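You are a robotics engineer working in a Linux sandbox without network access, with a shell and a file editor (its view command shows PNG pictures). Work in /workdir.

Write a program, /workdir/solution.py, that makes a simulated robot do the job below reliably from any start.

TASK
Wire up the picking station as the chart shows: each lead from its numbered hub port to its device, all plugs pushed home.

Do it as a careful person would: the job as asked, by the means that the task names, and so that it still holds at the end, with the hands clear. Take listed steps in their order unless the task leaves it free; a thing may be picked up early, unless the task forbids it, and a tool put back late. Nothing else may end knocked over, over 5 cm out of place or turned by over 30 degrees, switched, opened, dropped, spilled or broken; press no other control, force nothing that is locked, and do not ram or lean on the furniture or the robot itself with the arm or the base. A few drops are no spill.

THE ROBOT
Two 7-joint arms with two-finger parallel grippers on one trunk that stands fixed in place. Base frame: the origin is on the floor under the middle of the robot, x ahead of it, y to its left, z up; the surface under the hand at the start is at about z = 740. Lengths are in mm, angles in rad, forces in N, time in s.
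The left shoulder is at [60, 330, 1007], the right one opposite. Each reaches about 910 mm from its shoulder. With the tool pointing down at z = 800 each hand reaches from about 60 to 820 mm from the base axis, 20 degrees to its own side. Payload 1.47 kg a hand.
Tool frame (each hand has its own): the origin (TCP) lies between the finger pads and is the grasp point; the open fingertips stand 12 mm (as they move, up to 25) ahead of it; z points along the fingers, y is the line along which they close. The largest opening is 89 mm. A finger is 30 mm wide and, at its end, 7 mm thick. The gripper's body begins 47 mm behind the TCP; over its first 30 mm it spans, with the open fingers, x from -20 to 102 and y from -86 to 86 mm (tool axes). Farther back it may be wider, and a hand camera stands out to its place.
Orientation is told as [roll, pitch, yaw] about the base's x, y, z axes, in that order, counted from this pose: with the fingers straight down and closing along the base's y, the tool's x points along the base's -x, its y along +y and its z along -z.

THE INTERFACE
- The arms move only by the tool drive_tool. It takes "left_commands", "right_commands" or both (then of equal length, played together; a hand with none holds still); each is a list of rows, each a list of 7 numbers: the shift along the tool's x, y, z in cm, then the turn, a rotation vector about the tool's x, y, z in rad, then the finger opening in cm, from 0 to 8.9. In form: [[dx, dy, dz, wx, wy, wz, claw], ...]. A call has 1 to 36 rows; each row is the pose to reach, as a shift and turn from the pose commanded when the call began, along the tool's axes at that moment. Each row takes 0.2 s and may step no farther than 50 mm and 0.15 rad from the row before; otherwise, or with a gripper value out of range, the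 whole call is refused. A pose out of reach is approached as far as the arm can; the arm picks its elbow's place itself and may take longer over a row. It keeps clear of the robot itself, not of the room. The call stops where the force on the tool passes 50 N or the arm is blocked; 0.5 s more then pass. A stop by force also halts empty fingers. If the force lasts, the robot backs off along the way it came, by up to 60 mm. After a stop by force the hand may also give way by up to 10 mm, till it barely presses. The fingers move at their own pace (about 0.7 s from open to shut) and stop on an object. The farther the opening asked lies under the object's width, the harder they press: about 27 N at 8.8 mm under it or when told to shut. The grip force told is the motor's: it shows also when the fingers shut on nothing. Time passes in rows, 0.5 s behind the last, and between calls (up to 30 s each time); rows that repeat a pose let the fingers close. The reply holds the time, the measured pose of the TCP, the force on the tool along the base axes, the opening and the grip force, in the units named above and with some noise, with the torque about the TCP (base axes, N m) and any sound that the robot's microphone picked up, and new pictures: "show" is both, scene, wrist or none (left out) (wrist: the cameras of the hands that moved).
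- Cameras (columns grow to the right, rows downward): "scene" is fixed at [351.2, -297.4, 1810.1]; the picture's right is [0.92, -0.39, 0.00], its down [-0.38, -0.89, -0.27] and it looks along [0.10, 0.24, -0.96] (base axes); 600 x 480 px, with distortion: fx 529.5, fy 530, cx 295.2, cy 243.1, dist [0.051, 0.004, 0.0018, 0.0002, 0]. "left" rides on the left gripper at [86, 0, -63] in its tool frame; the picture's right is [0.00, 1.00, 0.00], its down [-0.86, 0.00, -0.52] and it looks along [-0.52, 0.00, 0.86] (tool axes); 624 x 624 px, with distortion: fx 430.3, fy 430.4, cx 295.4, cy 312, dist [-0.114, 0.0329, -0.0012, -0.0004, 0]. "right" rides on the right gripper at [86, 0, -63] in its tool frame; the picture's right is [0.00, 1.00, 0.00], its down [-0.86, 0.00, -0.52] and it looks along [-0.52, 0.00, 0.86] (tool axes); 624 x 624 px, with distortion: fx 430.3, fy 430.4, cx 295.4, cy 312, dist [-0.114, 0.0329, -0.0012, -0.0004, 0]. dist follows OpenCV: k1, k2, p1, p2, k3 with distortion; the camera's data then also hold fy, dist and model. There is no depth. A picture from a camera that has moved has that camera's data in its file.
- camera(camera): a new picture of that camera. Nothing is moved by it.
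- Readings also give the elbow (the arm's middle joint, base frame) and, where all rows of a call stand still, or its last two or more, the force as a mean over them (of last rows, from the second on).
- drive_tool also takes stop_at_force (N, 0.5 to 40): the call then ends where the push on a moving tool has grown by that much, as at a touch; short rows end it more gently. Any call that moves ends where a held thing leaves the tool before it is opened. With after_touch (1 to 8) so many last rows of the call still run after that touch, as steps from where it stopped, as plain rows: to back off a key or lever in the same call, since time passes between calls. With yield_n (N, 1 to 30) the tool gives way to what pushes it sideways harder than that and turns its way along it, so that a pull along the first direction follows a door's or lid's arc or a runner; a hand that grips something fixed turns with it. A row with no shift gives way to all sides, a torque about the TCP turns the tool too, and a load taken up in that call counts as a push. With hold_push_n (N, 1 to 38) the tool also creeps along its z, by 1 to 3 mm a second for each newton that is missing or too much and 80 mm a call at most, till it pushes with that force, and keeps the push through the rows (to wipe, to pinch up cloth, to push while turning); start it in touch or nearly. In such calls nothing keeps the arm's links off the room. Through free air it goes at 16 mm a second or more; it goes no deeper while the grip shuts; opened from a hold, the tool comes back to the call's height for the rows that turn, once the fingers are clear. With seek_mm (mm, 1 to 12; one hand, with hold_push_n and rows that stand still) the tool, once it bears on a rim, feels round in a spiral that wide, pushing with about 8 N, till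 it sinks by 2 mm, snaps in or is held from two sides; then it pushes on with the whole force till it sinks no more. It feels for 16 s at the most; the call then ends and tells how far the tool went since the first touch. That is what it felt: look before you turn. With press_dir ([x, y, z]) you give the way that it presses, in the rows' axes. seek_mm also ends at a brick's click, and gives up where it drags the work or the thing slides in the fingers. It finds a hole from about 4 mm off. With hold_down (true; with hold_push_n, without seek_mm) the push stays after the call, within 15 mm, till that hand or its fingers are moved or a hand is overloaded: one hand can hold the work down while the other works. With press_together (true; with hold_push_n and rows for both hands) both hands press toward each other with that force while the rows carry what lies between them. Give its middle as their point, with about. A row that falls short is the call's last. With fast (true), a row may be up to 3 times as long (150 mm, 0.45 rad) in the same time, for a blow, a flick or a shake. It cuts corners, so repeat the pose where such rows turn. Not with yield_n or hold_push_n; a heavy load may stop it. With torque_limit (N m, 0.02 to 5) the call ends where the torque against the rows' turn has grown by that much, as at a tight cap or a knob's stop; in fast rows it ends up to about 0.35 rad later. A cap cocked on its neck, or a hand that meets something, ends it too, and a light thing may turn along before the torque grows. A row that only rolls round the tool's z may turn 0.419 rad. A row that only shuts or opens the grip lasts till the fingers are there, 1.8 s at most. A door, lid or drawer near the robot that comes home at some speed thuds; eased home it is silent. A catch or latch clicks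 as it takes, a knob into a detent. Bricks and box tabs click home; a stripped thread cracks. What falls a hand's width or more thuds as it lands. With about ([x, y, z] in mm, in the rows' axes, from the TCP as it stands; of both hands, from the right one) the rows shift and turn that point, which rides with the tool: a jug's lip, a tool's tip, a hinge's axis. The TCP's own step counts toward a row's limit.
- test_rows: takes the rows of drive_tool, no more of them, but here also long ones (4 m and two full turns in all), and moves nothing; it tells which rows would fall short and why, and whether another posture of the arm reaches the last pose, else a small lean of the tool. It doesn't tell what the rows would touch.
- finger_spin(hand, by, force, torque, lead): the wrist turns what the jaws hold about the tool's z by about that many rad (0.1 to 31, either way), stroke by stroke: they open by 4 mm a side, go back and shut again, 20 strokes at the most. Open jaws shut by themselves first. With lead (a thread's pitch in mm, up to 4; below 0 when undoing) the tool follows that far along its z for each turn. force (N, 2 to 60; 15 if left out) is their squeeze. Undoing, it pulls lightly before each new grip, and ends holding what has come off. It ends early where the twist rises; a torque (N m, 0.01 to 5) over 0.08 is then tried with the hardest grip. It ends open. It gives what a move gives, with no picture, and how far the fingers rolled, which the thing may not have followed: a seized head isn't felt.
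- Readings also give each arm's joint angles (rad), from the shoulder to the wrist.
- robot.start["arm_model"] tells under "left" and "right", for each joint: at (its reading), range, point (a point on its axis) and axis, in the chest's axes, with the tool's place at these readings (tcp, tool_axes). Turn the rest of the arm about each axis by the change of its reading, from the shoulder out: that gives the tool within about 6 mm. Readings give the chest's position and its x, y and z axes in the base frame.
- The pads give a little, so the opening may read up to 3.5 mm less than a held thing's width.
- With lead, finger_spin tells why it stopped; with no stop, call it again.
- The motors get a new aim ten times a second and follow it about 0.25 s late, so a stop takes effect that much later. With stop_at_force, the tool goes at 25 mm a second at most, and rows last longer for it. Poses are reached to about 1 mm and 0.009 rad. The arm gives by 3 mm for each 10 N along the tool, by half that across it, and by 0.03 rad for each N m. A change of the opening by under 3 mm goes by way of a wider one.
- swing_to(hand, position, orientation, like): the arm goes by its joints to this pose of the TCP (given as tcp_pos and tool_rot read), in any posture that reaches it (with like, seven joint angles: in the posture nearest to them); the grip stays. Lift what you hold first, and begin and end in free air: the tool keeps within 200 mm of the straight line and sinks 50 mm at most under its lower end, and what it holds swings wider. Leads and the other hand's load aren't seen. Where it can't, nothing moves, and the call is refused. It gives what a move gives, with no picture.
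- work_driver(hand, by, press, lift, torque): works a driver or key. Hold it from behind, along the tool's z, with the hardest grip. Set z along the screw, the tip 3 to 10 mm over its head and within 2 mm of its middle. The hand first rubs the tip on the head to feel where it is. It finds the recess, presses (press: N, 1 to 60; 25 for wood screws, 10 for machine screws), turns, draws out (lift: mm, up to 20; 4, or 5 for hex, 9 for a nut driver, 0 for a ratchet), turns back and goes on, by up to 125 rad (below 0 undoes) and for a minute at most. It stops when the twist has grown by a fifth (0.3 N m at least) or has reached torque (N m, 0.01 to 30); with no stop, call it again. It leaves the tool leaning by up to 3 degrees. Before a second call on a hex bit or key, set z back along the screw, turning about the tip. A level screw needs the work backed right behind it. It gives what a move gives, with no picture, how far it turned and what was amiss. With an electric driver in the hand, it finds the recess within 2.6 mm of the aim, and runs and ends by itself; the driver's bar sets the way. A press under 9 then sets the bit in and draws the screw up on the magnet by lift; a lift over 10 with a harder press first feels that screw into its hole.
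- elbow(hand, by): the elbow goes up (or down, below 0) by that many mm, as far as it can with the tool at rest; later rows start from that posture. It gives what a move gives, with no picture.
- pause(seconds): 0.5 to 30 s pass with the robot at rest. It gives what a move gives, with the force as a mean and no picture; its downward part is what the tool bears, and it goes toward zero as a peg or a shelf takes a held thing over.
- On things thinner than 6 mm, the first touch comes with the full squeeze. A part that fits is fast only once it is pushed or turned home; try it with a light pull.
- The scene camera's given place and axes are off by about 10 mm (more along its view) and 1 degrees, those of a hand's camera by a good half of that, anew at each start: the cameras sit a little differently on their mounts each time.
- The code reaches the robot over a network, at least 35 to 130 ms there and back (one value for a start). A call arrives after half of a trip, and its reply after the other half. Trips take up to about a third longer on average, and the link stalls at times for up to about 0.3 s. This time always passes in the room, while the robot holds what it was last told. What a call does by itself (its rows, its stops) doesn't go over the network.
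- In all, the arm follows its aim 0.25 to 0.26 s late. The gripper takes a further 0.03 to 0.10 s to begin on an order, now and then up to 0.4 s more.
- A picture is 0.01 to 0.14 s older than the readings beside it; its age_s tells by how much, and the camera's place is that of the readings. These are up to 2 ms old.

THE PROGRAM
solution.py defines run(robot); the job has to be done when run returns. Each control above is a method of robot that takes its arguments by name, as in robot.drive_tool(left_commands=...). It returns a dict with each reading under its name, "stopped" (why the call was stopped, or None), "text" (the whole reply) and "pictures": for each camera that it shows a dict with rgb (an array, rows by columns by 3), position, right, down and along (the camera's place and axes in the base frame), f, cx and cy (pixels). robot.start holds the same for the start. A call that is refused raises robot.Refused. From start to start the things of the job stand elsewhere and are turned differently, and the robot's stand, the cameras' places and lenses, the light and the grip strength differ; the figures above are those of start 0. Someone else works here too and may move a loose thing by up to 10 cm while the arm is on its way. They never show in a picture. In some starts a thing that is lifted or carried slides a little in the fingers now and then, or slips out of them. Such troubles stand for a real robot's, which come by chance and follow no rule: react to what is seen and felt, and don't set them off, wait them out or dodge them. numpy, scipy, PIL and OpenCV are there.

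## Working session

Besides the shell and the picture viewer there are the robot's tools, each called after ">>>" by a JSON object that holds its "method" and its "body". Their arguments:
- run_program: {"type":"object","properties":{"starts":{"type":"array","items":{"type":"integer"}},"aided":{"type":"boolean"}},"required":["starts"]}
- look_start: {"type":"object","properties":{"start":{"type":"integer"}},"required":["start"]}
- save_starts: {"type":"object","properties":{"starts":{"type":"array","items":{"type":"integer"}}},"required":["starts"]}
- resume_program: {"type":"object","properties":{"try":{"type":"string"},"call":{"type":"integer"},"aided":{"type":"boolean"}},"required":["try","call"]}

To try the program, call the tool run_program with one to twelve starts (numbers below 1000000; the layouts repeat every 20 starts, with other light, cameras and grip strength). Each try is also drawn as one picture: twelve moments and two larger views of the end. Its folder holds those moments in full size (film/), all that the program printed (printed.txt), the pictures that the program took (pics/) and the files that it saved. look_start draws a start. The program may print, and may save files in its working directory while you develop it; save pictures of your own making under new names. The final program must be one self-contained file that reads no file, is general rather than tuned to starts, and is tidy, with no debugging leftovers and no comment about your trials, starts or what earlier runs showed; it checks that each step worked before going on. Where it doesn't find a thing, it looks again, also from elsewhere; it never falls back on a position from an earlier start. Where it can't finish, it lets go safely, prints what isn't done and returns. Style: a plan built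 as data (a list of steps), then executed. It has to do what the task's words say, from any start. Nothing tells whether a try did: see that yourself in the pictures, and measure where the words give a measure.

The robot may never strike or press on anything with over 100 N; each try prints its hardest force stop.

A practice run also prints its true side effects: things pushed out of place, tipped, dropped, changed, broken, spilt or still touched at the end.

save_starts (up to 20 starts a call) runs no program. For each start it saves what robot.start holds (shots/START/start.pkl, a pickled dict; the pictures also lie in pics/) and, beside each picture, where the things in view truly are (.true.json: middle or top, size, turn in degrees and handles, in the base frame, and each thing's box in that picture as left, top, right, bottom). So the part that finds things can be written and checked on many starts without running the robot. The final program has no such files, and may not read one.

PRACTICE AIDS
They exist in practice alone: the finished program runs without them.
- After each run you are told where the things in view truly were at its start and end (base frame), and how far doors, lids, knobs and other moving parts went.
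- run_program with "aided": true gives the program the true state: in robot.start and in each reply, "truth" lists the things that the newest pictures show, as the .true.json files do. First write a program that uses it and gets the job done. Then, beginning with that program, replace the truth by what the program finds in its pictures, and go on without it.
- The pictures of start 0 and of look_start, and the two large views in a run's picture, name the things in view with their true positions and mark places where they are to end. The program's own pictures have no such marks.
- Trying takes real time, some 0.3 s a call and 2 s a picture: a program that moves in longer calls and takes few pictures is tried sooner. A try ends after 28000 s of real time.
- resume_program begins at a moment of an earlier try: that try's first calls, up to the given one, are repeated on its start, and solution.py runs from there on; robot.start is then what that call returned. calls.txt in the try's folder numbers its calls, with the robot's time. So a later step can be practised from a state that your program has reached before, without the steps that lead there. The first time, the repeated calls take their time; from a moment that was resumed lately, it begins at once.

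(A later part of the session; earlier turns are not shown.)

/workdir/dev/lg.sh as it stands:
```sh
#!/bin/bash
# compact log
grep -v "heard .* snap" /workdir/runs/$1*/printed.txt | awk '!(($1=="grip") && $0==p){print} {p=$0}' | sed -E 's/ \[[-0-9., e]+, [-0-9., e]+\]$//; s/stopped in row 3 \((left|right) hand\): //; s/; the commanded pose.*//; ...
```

>>> {"method": "run_program", "body": {"starts": [6]}}

```text
start 6: the program ran to its end; ended at 773 s after 319 calls; force stops 0; side effects: none; picture: runs/012_start6/film.png
truly, at the start (base frame, mm): blue lead middle [292.0, 169.0, 744.0]; blue plug middle [233.0, 60.0, 746.0], turned 158.0 degrees; blue plug middle [260.0, 60.0, 746.0], turned 153.0 degrees; red lead middle [353.0, 234.0, 743.0]; red plug middle [335.0, 115.0, 747.0], turned 180.0 degrees; red plug middle [372.0, 116.0, 746.0], turned 180.0 degrees; green lead middle [230.0, -113.0, 742.0]; green plug middle [249.0, -234.0, 746.0], turned -161.0 degrees; green plug middle [291.0, -220.0, 746.0], turned -161.0 degrees; orange lead middle [332.0, -197.0, 742.0]; orange plug middle [333.0, -74.0, 746.0], turned -26.0 degrees; orange plug middle [373.0, -93.0, 746.0], turned -26.0 degrees; white lead middle [312.0, -444.0, 742.0]; white plug middle [266.0, -329.0, 746.0], turned 11.0 degrees; white plug middle [310.0, -321.0, 746.0], turned 11.0 degrees; yellow lead middle [422.0, -388.0, 742.0]
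truly, at the end (base frame, mm): blue lead middle [399.0, 127.0, 772.0]; blue plug middle [480.0, -31.0, 785.0], turned -90.0 degrees; blue plug middle [480.0, 285.0, 784.0], turned -89.0 degrees; red lead middle [375.0, 127.0, 761.0]; red plug middle [480.0, 16.0, 785.0], turned -93.0 degrees; red plug middle [481.0, 195.0, 785.0], turned -90.0 degrees; green lead middle [371.0, 14.0, 763.0]; green plug middle [483.0, -77.0, 785.0], turned -90.0 degrees; green plug middle [482.0, 105.0, 785.0], turned -89.0 degrees; orange lead middle [370.0, -252.0, 761.0]; orange plug middle [481.0, -169.0, 785.0], turned -90.0 degrees; orange plug middle [480.0, -304.0, 784.0], turned -90.0 degrees; white lead middle [386.0, -259.0, 768.0]; white plug middle [483.0, -123.0, 785.0], turned -90.0 degrees; white plug middle [483.0, -395.0, 785.0], turned -90.0 degrees; yellow lead middle [388.0, -349.0, 764.0]
 0.09   2.39] 1.33 2.49 True
  gripped [ 0.64  0.52  0.    0.    0.01 -0.  ] 16.9 [-0.15 -0.28  0.12]
  in hand 260 [ -6.18 -22.12   0.18  -3.14] [ 0.07 -0.53 -0.43  0.02] perp -0.2 [0.24] [0.1]
  in hand 264 [ -6.18 -22.12   0.18  -3.14] [ 0.14 -0.66 -1.32 -0.03] perp -0.8 [0.36] [0.25]
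   heard 265 snap
  pushed [-0.66 -0.39 -0.37  0.    0.   -0.  ] [-0.3  0.2  0.5] snap True
  overview #268 bl[-251.7, 175.6, 6.5]r0.00p0.00h-109m0.17
  close #271 bl[-251.9, 175.5, 6.5]r0.00p0.00h-106m0.12
  grip HUB 2 left sides (-6.5, 0) 27.0 [244.15  82.98 767.56   0.     0.     1.29] 0.77 2.37 True
  gripped [ 0.25 -0.58  0.14  0.    0.   -0.  ] 17.1 [-0.07 -0.04 -0.1 ]
  in hand 276 [ -5.93 -21.16   0.    -3.14] [-0.39  0.06 -0.81  0.01] perp -0.8 [0.1] [0.06]
  in hand 279 [ -5.93 -21.16   0.    -3.14] [-1.17 -0.11 -1.12 -0.04] perp -1.6 [0.5] [0.46]
   heard 280 snap
  pushed [-0.52 -0.85  0.3  -0.01 -0.    0.  ] [-0.8 -0.2 -1.1] snap True
== inspect () call 282 t 697.7
  inspect GRIPPER DRIVE 0.4 283
  inspect ARM LINK 0.5 283
  inspect BIN CAMERA 1.1 283
  inspect HUB 1 0.7 285
  inspect HUB 3 -0.1 285
  inspect HUB 2 0.3 285
  inspect HUB 6 -0.0 286
  inspect HUB 5 0.7 286
  inspect HUB 4 4.2 286
  pressed again HUB 4 True [ 1.1  -0.49 -0.46  0.   -0.01  0.01] [ 0.5 -0.3  0.3]
  inspect SIGNAL LAMP -0.5 293
  inspect WRIST CAMERA -0.3 293
  inspect FORCE SENSOR -0.3 293
== wire ('red',) call 293 t 719.0
== inspect () call 293 t 719.0
  inspect GRIPPER DRIVE 0.3 295
  inspect ARM LINK 0.4 295
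  inspect BIN CAMERA 1.0 295
  inspect HUB 1 0.8 297
  inspect HUB 3 0.0 297
  inspect HUB 2 0.3 297
  inspect HUB 6 0.1 298
  inspect HUB 5 0.4 298
  inspect HUB 4 4.0 298
  pressed again HUB 4 True [-0.46 -0.39  1.34 -0.   -0.01  0.  ] [ 0.  -0.3  0.4]
  inspect SIGNAL LAMP -1.0 305
  inspect WRIST CAMERA -0.6 305
  inspect FORCE SENSOR -0.6 305
== wire ('red',) call 305 t 743.2
== inspect () call 305 t 743.2
  inspect GRIPPER DRIVE 0.3 307
  inspect ARM LINK 0.4 307
  inspect BIN CAMERA 1.1 307
  inspect HUB 1 0.6 309
  inspect HUB 3 -0.1 309
  inspect HUB 2 0.3 309
  inspect HUB 6 -0.1 310
  inspect HUB 5 0.4 310
  inspect HUB 4 4.3 310
  pressed again HUB 4 True [ 0.07 -0.09  1.94  0.01 -0.01 -0.  ] [-2.4 -2.8  1.3]
  inspect SIGNAL LAMP -0.8 317
  inspect WRIST CAMERA -0.3 317
  inspect FORCE SENSOR -0.1 317
== park () call 317 t 769.2
  swing right [ 378.   -510.9  1077.7    -0.      0.01   -3.14] [-1.61 -0.63  0.79  2.08  0.44  1.54 -0.95]
== end () call 319 t 773.2
```

```bash
cd /workdir/dev; cat w2.txt; ./lg.sh 012 210
```

```text
0 [np.float64(8.9), np.float64(9.9)] l[-309, 29]m0.38 l[-292, 59]m0.39 r[-228, -237]m0.08 r[-272, -243]m0.09
1 [np.float64(8.0), np.float64(7.0)] r[-278, -188]m0.05 r[-236, -178]m0.08
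2 [np.float64(8.0), np.float64(8.9)] l[-302, 87]m0.34 l[-302, 71]m0.37 r[-251, -255]m0.05 r[-208, -249]m0.08
3 [np.float64(6.0), np.float64(9.0)] r[-255, -131]m0.08 r[-211, -121]m0.10
4 [np.float64(8.0), np.float64(7.0)] r[-191, -235]m0.06 r[-234, -245]m0.19
5 [np.float64(7.0), np.float64(9.0)] r[-256, -207]m0.04 r[-212, -195]m0.05
6 [np.float64(2.0), np.float64(2.0)] l[-101, 517]m0.21 l[-97, 502]m0.30 r[-182, -52]m0.19
7 [np.float64(4.0), np.float64(4.0)] r[-226, -163]m0.10 r[-182, -159]m0.11
8 [np.float64(8.0), np.float64(8.9)] r[-200, -189]m0.06 r[-243, -199]m0.08
9 [np.float64(6.0), np.float64(9.0)] r[-231, -174]m0.09 r[-189, -182]m0.10
10 [np.float64(9.0), np.float64(8.0)] r[-186, -252]m0.09 r[-229, -250]m0.09
11 [np.float64(9.0), np.float64(9.0)] l[-293, -50]m0.28 l[-289, 225]m0.37 r[-261, -133]m0.07 r[-223, -156]m0.08
12 [np.float64(7.0), np.float64(9.0)] r[-249, -197]m0.05 r[-208, -211]m0.06
13 [np.float64(5.0), np.float64(9.0)] r[-191, -226]m0.05 r[-230, -208]m0.07
14 [np.float64(5.0), np.float64(7.0)] r[-246, -217]m0.20
15 [np.float64(7.0), np.float64(8.0)] l[-174, -118]m0.09 l[-285, 77]m0.33 r[-227, -135]m0.09 r[-183, -124]m0.11
16 [np.float64(7.9), np.float64(8.0)] r[-251, -140]m0.15 r[-209, -148]m0.17
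17 [np.float64(6.9), np.float64(9.0)] r[-258, -252]m0.04 r[-215, -261]m0.05
18 [np.float64(7.0), np.float64(5.0)] r[-209, -314]m0.06 r[-168, -299]m0.06
19 [np.float64(6.0), np.float64(7.0)] r[-231, -202]m0.09 r[-187, -199]m0.11
== find_station () call 0 t 0.0
station 2.0
station 2.0
station 3.9996061039091204
station 0.0
station 4.997931227394622
station 8.993403663387644
== calibrate () call 9 t 24.1
 swing left [ 379.4 506.4 1082.2 0. 0. 3.14] [ 0.83 -0.8 -0.88 2.05 -0.58 1.65 0.07]
calibration [493.94 -99.49 739.85 0. 0. -2.06] 0.32 [ 1.5 2.13 0.5 -3.22 1.64 3.23] [-5.39 1.77 -2.96 11.26 -1.63 -3.51]
calibration [493.96 -99.61 739.83 0. 0. -1.93] 0.34 [ 1.43 2.03 0.49 -3.44 1.83 3.31] [-5.29 2.33 -3. 13.13 -2.54 -4.3 ]
 table 740.1 [-0.9 0.3 0.5] [ 414.5 -201.3 765.1 0. -0. -1.57]
calibration [493.91 -99.5 740.06 0. 0. -1.81] 0.03 [ 1.6 2.17 0.5 -3.44 1.1 2.42] [-5.07 2.38 -3.05 12.96 -2.68 -2.4 ]
== wire ('red',) call 35 t 96.4
 overview #37 re[-122.8, 215.2]h-93m0.15 re[-159.4, 214.5]h-92m0.18
 close #40 re[-122.8, 215.8]h-90m0.12 re[-159.6, 215.3]h-91m0.14
 grip GRIPPER DRIVE left sides (-6.5, 0) 27.0 [371.55 122.98 767.56 0. 0. 1.57] 0.99 2.21 True
 gripped [-0.35 0.32 -0.26 0. 0. 0. ] 16.7 [-0.02 -0.18 0.21]
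 in hand 45 [ -6.82 -20.74 0. 3.14] [-0.2 -0.05 -0.24 -0.01] perp -0.3 [0.14] [0.13]
 in hand 49 [ -6.82 -20.74 0. 3.14] [-0.39 -0.07 -1.02 -0.03] perp -1.0 [0.3] [0.28]
 pushed [-0.72 -0.34 0.2 0. -0.01 0. ] [-1. -0.7 -0.5] snap True
 overview #53 re[-157.8, 213.3]h-94m0.16
 close #56 re[-158.1, 213.7]h-93m0.12
 grip HUB 1 left sides (-6.5, 0) 27.0 [336.46 120.84 767.56 0. 0. 1.53] 0.9 2.4 True
 gripped [ 0.34 -0.14 -0.66 0. 0. -0. ] 17.1 [-0.04 -0.01 0. ]
 in hand 61 [ -6.33 -20.35 0. -3.14] [ 0.06 0.2 -0.4 0.01] perp -0.2 [0.15] [0.12]
 in hand 64 [ -6.33 -20.35 0. -3.14] [-1.37 -0.13 -1.16 -0.09] perp -1.8 [0.56] [0.42]
 pushed [-0.34 -0.34 -0.6 -0.01 -0.01 0. ] [-1.6 -0.4 -0.3] snap True
== wire ('yellow',) call 67 t 172.9
 overview #69 ye[-54.6, -169.6]h93m0.15 ye[-98.5, -170.9]h95m0.16
 close #72 ye[-98.7, -171.1]h92m0.11 ye[-54.6, -169.6]h91m0.12
 grip HUB 6 right sides (-6.5, 0) 27.0 [ 395.2 -276.83 767.56 0. 0. -1.53] 0.88 2.08 True
 gripped [ 0.3 0.33 -0.76 0. 0. -0. ] 17.0 [0.16 0.15 0.1 ]
 in hand 76 [ -6.14 -20.25 0. -3.14] [-0.47 -0.51 0.27 0.01] perp -0.1 [0.24] [0.15]
 in hand 81 [ -6.14 -20.25 0. -3.14] [ 0.52 -0.03 -0.31 0.03] perp 0.1 [0.38] [0.36]
 pushed [ 0.89 -0.37 -0.2 0. 0. -0. ] [-0.2 -0.3 -1. ] snap True
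 overview #85 ye[-22.4, -148.6]h16m0.16
 close #88 ye[-22.4, -148.2]h16m0.17
 grip SIGNAL LAMP left boot (-31, 0) 12 [ 441.49 -256.23 766.06 0. 0. 0.28] 3.85 7.85 False
 gripped [-0.89 -0.37 0.24 0. 0. -0. ] 7.5 [-0.09 0.13 0.12]
 in hand 95 [ 32.02 -19.64 -0. 0. ] [-0.9 0.1 0.65 -0.1 ] perp -0.2 [0.42] [0.36]
 lay aside at [-112.26 -208.37 6.5 ] 0.2815457508321592 0
 swing left [ 374.4 473.2 1070.7 0. 0. 3.02] [-0.06 -0.48 -0.29 2.18 -0.13 1.42 -0.42]
 overview #104 ye[-107.7, -242.1]h-33m0.13
 close #107 ye[-107.5, -241.6]h-33m0.10
 grip SIGNAL LAMP right sides (-6.5, 0) 27.0 [ 377.12 -335.18 770.02 0. 0.17 2.57] 1.17 2.41 True
 gripped [ 0.28 0.38 -0.82 0. -0. 0. ] 17.4 [-0.12 -0.3 0.04]
 in hand 113 [ -6.54 -24.08 0.17 3.14] [-0.74 0.47 1.4 0.03] perp 0.5 [0.25] [0.12]
 in hand 118 [ -6.54 -24.08 0.17 3.14] [ 1.35 0.02 -1.87 0.04] perp -0.4 [0.19] [0.15]
 pushed [ 0.78 -0.2 -0.2 0. -0. 0. ] [-0.7 -0.6 -0.3] snap True
== wire ('orange',) call 121 t 290.9
 overview #122 or[-121.6, 6.7]h65m0.13 or[-161.1, 24.9]h67m0.15
 close #125 or[-121.9, 6.8]h64m0.10 or[-161.5, 25.1]h67m0.11
 grip WRIST CAMERA right sides (-6.5, 0) 27.0 [369.19 -98.3 767.56 0. 0. -2.03] 1.03 2.19 True
 gripped [ 0.21 0. 0.34 0. -0. 0. ] 17.1 [ 0.12 -0.23 0.09]
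 in hand 130 [ -6.45 -21.33 -0. 3.14] [-0.7 -0.54 -0.06 0.01] perp -0.5 [0.27] [0.15]
 in hand 133 [ -6.45 -21.33 -0. 3.14] [ 0.83 -0.02 -1.2 -0.07] perp -0.3 [0.22] [0.18]
 pushed [ 0.67 -0.08 -0.7 0. -0.01 -0. ] [-1.9 0.3 0.3] snap True
 overview #137 or[-154.6, 20.4]h90m0.16
 close #140 or[-154.4, 20.8]h88m0.11
 grip HUB 5 right sides (-6.5, 0) 27.0 [339.23 -84.65 767.56 0. 0. -1.61] 0.99 2.24 True
 gripped [ 0.07 -0.85 0.24 0.01 0.01 0. ] 16.8 [ 0.14 -0.01 0.14]
 in hand 147 [ -7.2 -21.29 0.01 3.14] [-1.22 -0.56 -0.05 0.09] perp -0.9 [0.27] [0.15]
 in hand 151 [ -7.2 -21.29 0.01 3.14] [ 1.12 0.09 -0.73 0.01] perp 0.3 [0.32] [0.31]
 pushed [ 1.07 -0.36 0.3 0. -0.01 0. ] [-1.5 -0.3 0.1] snap True
== wire ('white',) call 154 t 367.0
 overview #155 wh[-182.7, -224.2]h98m0.12 wh[-227.6, -232.2]h99m0.14
 close #158 wh[-227.7, -231.8]h100m0.08 wh[-182.7, -223.6]h99m0.09
 grip FORCE SENSOR right sides (-6.5, 0) 22 [ 311.87 -328.87 770.36 0. 0. -1.41] 1.78 2.94 True
 gripped [ 0.43 0.27 -0.16 0. -0. 0. ] 16.6 [-0.06 0.11 0.25]
 in hand 164 [ -6.35 -23.62 -0. 3.14] [-0.62 -0.33 -0.21 0.14] perp -0.6 [0.37] [0.26]
 in hand 167 [ -6.35 -23.62 -0. 3.14] [ 1.15 0.06 1.4 -0.01] perp 1.8 [0.67] [0.5]
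 pushed [ 2.93 -0.59 0.3 -0. -0.01 -0. ] [-0.7 -0.1 0.7] snap True
 overview #171 wh[-228.2, -232.3]h100m0.17 wh[-288.3, 71.6]h-69m0.30
 ! 174 ['left row 2 (row 2: the arm would meet the other arm; short by 19.0 mm and 0.0 rad)']
 close #175 wh[-226.9, -230.9]h99m0.10
 grip HUB 4 right sides (-6.5, 0) 27.0 [ 273.39 -339.53 771.56 -0.2 0.17 -1.41] 2.35 3.66 True
 swing left [ 379.4 509.4 1080.7 0. 0. 3.14] [-1.99 1.1 2.25 2. -0.82 1.9 0.31]
 gripped [ 0.21 -0.77 0.24 0. 0. 0. ] 17.9 [-0.01 0.04 0.64]
 in hand 183 [ -7.05 -27.36 0.17 3.14] [-1.02 -0.32 -0.53 0.1 ] perp -1.1 [0.36] [0.27]
 in hand 186 [ -7.05 -27.36 0.17 3.14] [-0.1 0.02 1.48 0.09] perp 1.0 [0.63] [0.57]
 pushed [ 3.11 0.64 0.16 0.01 -0.01 0.01] [-13.35 -0.75 4.01] snap False
== wire ('green',) call 189 t 462.9
 overview #191 gr[-245.9, -132.9]h-73m0.16 gr[-201.5, -128.2]h-69m0.17
 close #195 gr[-246.6, -133.9]h-72m0.12 gr[-202.0, -129.2]h-67m0.12
 grip ARM LINK right sides (-6.5, 0) 27.0 [ 289.11 -222.01 767.56 0. 0. 1.98] 0.59 2.36 True
 gripped [-0.11 0.21 0.54 -0. 0. 0. ] 16.7 [-0.12 0.02 0.15]
 in hand 200 [ -6.7 -21.55 0. 3.14] [-2.53 0.3 1.99 -0.01] perp -0.4 [0.31] [0.21]
 in hand 204 [ -6.7 -21.55 0. 3.14] [ 0.71 0.11 -0.85 0.06] perp -0.1 [0.23] [0.21]
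 pushed [-1.44 -0.56 -0.1 0. -0. 0. ] [ 3. 2.2 -0.2] None True
 sought [ 0.66 0.04 0.8 0.02 -0.04 0. ] [-8.67 -1.45 1.57] snap it sank and bears again, or is held from two sides
 overview #209 gr[-214.5, -71.3]h-104m0.15
 close #212 gr[-215.3, -71.8]h-103m0.11
 grip HUB 3 right sides (-6.5, 0) 27.0 [ 279.87 -164.37 767.56 0. 0. 1.35] 0.66 2.05 True
 gripped [-0.37 0.17 -0.06 0. 0. -0. ] 17.0 [0.01 0.07 0.02]
 in hand 217 [ -6.59 -20.94 0. -3.14] [-2.37 0.42 1.95 -0.01] perp -0.3 [0.32] [0.24]
 in hand 220 [ -6.59 -20.94 0. -3.14] [ 0.04 -0.05 0.06 -0.02] perp 0.1 [0.37] [0.37]
 pushed [-1.56 -0.18 -0.6 0.01 -0.01 0. ] [ 1.6 -0.5 -0.3] None True
 sought [ 2.34 -0.18 0.4 0.01 -0.04 0.01] [-8.17 -0.41 2.27] snap it sank and bears again, or is held from two sides
== wire ('blue',) call 224 t 560.6
 overview #226 bl[-238.6, 139.3]h-126m0.11 bl[-261.8, 159.7]h-114m0.15
 close #229 bl[-237.8, 139.3]h-124m0.11 bl[-261.6, 159.6]h-111m0.12
 grip BIN CAMERA left boot (-31, 0) 12 [273.52 66.21 766.06 0. 0. 0.98] 1.8 5.8 False
 gripped [-0.32 -0.41 0.24 -0. 0. 0. ] 7.5 [-0.18 0.13 0.02]
 in hand 232 [-30.44 -19.8 0. 3.14] [ 0.29 0.52 -0.73 0.07] perp -0.3 [0.21] [0.08]
 lay aside at [-137.96 219.51 6.5 ] 4.124961334923917 0
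 overview #239 bl[-251.5, 175.6]h-111m0.17 bl[-123.0, 183.4]h-84m0.23
 close #242 bl[-123.1, 184.4]h-82m0.25
 grip BIN CAMERA left boot (-31, 0) 12 [371.26 116.53 767.95 0.2 0. 1.71] 3.53 9.03 False
 gripped [ 0.24 -0.43 -0.65 0. -0. -0. ] 7.0 [ 0.05 0.04 -0.09]
 in hand 246 [-30.59 -21.15 -0. -3.14] [ 0.78 -0.1 -1.46 0.05] perp -0.5 [0.23] [0.19]
 lay aside at [-93.19 244.42 6.5 ] 4.848147593147263 0
 overview #253 bl[-79.7, 240.1]h-43m0.13 bl[-251.6, 175.5]h-109m0.18
 close #256 bl[-79.7, 240.0, 7.5]r0.00p0.08h-43m0.11
 grip BIN CAMERA left sides (-6.5, 0) 27.0 [408.56 146.48 769. 0. 0.09 2.39] 1.33 2.49 True
 gripped [ 0.64 0.52 0. 0. 0.01 -0. ] 16.9 [-0.15 -0.28 0.12]
 in hand 260 [ -6.18 -22.12 0.18 -3.14] [ 0.07 -0.53 -0.43 0.02] perp -0.2 [0.24] [0.1]
 in hand 264 [ -6.18 -22.12 0.18 -3.14] [ 0.14 -0.66 -1.32 -0.03] perp -0.8 [0.36] [0.25]
 pushed [-0.66 -0.39 -0.37 0. 0. -0. ] [-0.3 0.2 0.5] snap True
 overview #268 bl[-251.7, 175.6]h-109m0.17
 close #271 bl[-251.9, 175.5]h-106m0.12
 grip HUB 2 left sides (-6.5, 0) 27.0 [244.15 82.98 767.56 0. 0. 1.29] 0.77 2.37 True
 gripped [ 0.25 -0.58 0.14 0. 0. -0. ] 17.1 [-0.07 -0.04 -0.1 ]
 in hand 276 [ -5.93 -21.16 0. -3.14] [-0.39 0.06 -0.81 0.01] perp -0.8 [0.1] [0.06]
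 in hand 279 [ -5.93 -21.16 0. -3.14] [-1.17 -0.11 -1.12 -0.04] perp -1.6 [0.5] [0.46]
 pushed [-0.52 -0.85 0.3 -0.01 -0. 0. ] [-0.8 -0.2 -1.1] snap True
== inspect () call 282 t 697.7
 inspect GRIPPER DRIVE 0.4 283
 inspect ARM LINK 0.5 283
 inspect BIN CAMERA 1.1 283
 inspect HUB 1 0.7 285
 inspect HUB 3 -0.1 285
 inspect HUB 2 0.3 285
 inspect HUB 6 -0.0 286
 inspect HUB 5 0.7 286
 inspect HUB 4 4.2 286
 pressed again HUB 4 True [ 1.1 -0.49 -0.46 0. -0.01 0.01] [ 0.5 -0.3 0.3]
 inspect SIGNAL LAMP -0.5 293
 inspect WRIST CAMERA -0.3 293
 inspect FORCE SENSOR -0.3 293
== wire ('red',) call 293 t 719.0
== inspect () call 293 t 719.0
 inspect GRIPPER DRIVE 0.3 295
 inspect ARM LINK 0.4 295
 inspect BIN CAMERA 1.0 295
 inspect HUB 1 0.8 297
 inspect HUB 3 0.0 297
 inspect HUB 2 0.3 297
 inspect HUB 6 0.1 298
 inspect HUB 5 0.4 298
 inspect HUB 4 4.0 298
 pressed again HUB 4 True [-0.46 -0.39 1.34 -0. -0.01 0. ] [ 0. -0.3 0.4]
 inspect SIGNAL LAMP -1.0 305
 inspect WRIST CAMERA -0.6 305
 inspect FORCE SENSOR -0.6 305
== wire ('red',) call 305 t 743.2
== inspect () call 305 t 743.2
 inspect GRIPPER DRIVE 0.3 307
 inspect ARM LINK 0.4 307
 inspect BIN CAMERA 1.1 307
 inspect HUB 1 0.6 309
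 inspect HUB 3 -0.1 309
 inspect HUB 2 0.3 309
 inspect HUB 6 -0.1 310
 inspect HUB 5 0.4 310
 inspect HUB 4 4.3 310
 pressed again HUB 4 True [ 0.07 -0.09 1.94 0.01 -0.01 -0. ] [-2.4 -2.8 1.3]
 inspect SIGNAL LAMP -0.8 317
 inspect WRIST CAMERA -0.3 317
 inspect FORCE SENSOR -0.1 317
== park () call 317 t 769.2
 swing right [ 378. -510.9 1077.7 -0. 0.01 -3.14] [-1.61 -0.63 0.79 2.08 0.44 1.54 -0.95]
== end () call 319 t 773.2
```

```bash
cd /workdir/dev; wc -l p*.py; cat p1_model.py
```

```text
  166 p1_model.py
  397 p2_see.py
  293 p3_hand.py
  428 p4_job.py
   34 p5_dev.py
 1318 total
"""Wire the picking station: every lead from its hub port to its device.

The hand cameras find the row of sockets and are calibrated on it. Each plug is
then measured from several sides, gripped from above, carried to its socket and
pushed in until it snaps home. Lengths are in mm, angles in rad, forces in N.

A pose is (x, y, z, roll, pitch, yaw). A plug's x axis points along its tip. A
hand's x axis points away from its camera and its z axis up along the fingers.
"""
import itertools
from dataclasses import dataclass

import cv2
import numpy as np
from scipy import ndimage
from scipy.optimize import least_squares
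from scipy.spatial.transform import Rotation

# ---------------------------------------------------------------- the job

CHART = {  # lead: (hub port, device)
    "red": ("HUB 1", "GRIPPER DRIVE"),
    "blue": ("HUB 2", "BIN CAMERA"),
    "green": ("HUB 3", "ARM LINK"),
    "white": ("HUB 4", "FORCE SENSOR"),
    "orange": ("HUB 5", "WRIST CAMERA"),
    "yellow": ("HUB 6", "SIGNAL LAMP"),
}
SOCKETS = {  # to the left of the hub's middle, along the station's face
    "BIN CAMERA": 385, "GRIPPER DRIVE": 295, "ARM LINK": 205,
    "HUB 1": 115, "HUB 2": 69, "HUB 3": 23, "HUB 4": -23, "HUB 5": -69, "HUB 6": -115,
    "WRIST CAMERA": -205, "FORCE SENSOR": -295, "SIGNAL LAMP": -385,
}
SOCKET_HEIGHT = 45.0
STATION_BOXES = np.array([  # low and high corner: into the face, to the left, up
    [[0, -145, 0], [100, 145, 84]],       # hub
    [[0, -424, 0], [100, 424, 73]],       # devices
    [[12, -424, 0], [100, 424, 83]],      # their fins and lenses
    [[20, -405, 0], [60, -365, 124]],     # beacon
    [[135, -330, 0], [400, 330, 450]],    # chart
], float)
BENCH_DEPTH = 300.0  # of the table in front of the station
TABLE_LEVEL = 740.0  # first guess; it is measured along with the station

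BODY = np.array([14.0, 8.5, 6.5])  # half sizes of a plug's body
ROUNDING = 1.3
BOOT_END = -24.0
TIPS = {  # length, width, height of the metal tip
    "red": (9.5, 5.5, 5.5), "blue": (9.0, 12.0, 4.5), "green": (13.0, 11.7, 8.0),
    "white": (14.0, 3.5, 3.5), "orange": (9.0, 12.0, 4.5), "yellow": (9.5, 5.5, 5.5),
}
FLAT_TIPPED = [colour for colour, (_, width, height) in TIPS.items() if width > height]
HUES = {  # degrees from, to, and the least saturation
    "red": (-20, 14, 0.36), "orange": (14, 38, 0.36), "yellow": (38, 75, 0.36),
    "green": (100, 175, 0.24), "blue": (205, 245, 0.33),
}
BARE, HIDDEN = 0, 1  # pixel labels; the leads' follow
LABEL = {colour: 2 + i for i, colour in enumerate(CHART)}

# ---------------------------------------------------------------- the robot

TOOL_AXES = np.diag([-1.0, 1.0, -1.0])  # the tool's axes in the hand's
SHOULDER = np.array([60.0, 330, 1007])  # the left one
WRIST_BACK, WRIST_ASIDE = 247.0, 76.0   # from the TCP to the wrist's centre
EASY_SPAN = (175.0, 620.0)              # from the shoulder to the wrist's centre
FULL_SPAN = (120.0, 635.0)
WRIST_MIDDLE, WRIST_PLAY = 3.05, 2.6    # the left hand's yaw, counted from the arm's bearing
REST = np.array([380.0, 510, 1080, 0, 0, np.pi])  # of the left hand
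REST_JOINTS = np.array([-0.51, -0.38, 0.0, 2.09, 0.0, 1.43, -0.51])
FINGER_TIP = 25.0                       # below the TCP, at the openings used for plugs
FINGER_HALF = 15.0
CAMERA = np.array([-86.0, 0.0, 63.0])   # in the hand's frame
WIDE_OPEN, PLUG_OPENING = 88.0, 27.0
TRAVEL_HEIGHT = 135.0                   # of the TCP over the table


class Trouble(Exception):
    """A step did not work."""


def turn(angles):
    return Rotation.from_euler("xyz", angles).as_matrix()


def wrap(angle):
    return (angle + np.pi) % (2 * np.pi) - np.pi


def place(pose, points):
    """Points given in the frame of pose, in the frame that pose is given in."""
    return pose[:3] + np.asarray(points, float) @ turn(pose[3:]).T


def unplace(pose, points):
    return (np.asarray(points, float) - pose[:3]) @ turn(pose[3:])


def compose(outer, inner):
    angles = Rotation.from_matrix(turn(outer[3:]) @ turn(inner[3:])).as_euler("xyz")
    return np.r_[place(outer, inner[:3]), angles]


def invert(pose):
    return np.r_[unplace(pose, np.zeros(3)), Rotation.from_matrix(turn(pose[3:]).T).as_euler("xyz")]


def mirrored(pose, sign):
    """A pose of the left hand (sign 1) as the right one (sign -1) would take it."""
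    return np.asarray(pose, float) * [1, sign, 1, sign, 1, sign]


def lifted(pose, by):
    return pose + np.array([0, 0, by, 0, 0, 0])


def at_height(pose, z):
    return lifted(pose, z - pose[2])


def lattice(*axes):
    return np.stack(np.meshgrid(*axes, indexing="ij"), -1).reshape(-1, len(axes)).astype(float)


def crosses_box(start, step, low, high, first=0.0, last=1.0):
    """Whether start + t * step is inside the box for some t from first to last."""
    step = np.where(np.abs(step) < 1e-9, 1e-9, step)
    a, b = (low - start) / step, (high - start) / step
    return np.maximum(np.minimum(a, b).max(-1), first) <= np.minimum(np.maximum(a, b).min(-1), last)


class Station:
    """The hub and the devices. Its origin is on the table, under the middle of the hub's face."""

    def __init__(self, x, y, z, heading):
        self.pose = np.array([x, y, z, 0, 0, heading])
        self.table = z
        self.heading = heading
        self.inward = np.array([np.cos(heading), np.sin(heading), 0])

    def local(self, points):
        return unplace(self.pose, points)

    def pose_at(self, ahead, left, up, roll=0.0, pitch=0.0, yaw=0.0):
        return np.r_[place(self.pose, [ahead, left, up]), roll, pitch, yaw + self.heading]

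    def holes(self):
        return place(self.pose, [[0, left, SOCKET_HEIGHT] for left in SOCKETS.values()])

    def seat(self, socket):
        """The pose of a plug that is home in this socket."""
        return self.pose_at(-BODY[0], SOCKETS[socket], SOCKET_HEIGHT)

    def in_front(self, points):
        return -self.local(points)[..., 0]

    def hides(self, points, eye):
        start, end = self.local(eye), self.local(points)
        return np.any([crosses_box(start, end - start, low, high) for low, high in STATION_BOXES], 0)

    def clearance(self, points):
        """The least distance of any of the points from the station."""
        local = self.local(points)[:, None]
        outside = np.maximum(STATION_BOXES[:, 0] - local, local - STATION_BOXES[:, 1])
        return np.linalg.norm(np.maximum(outside, 0), axis=-1).min()
```

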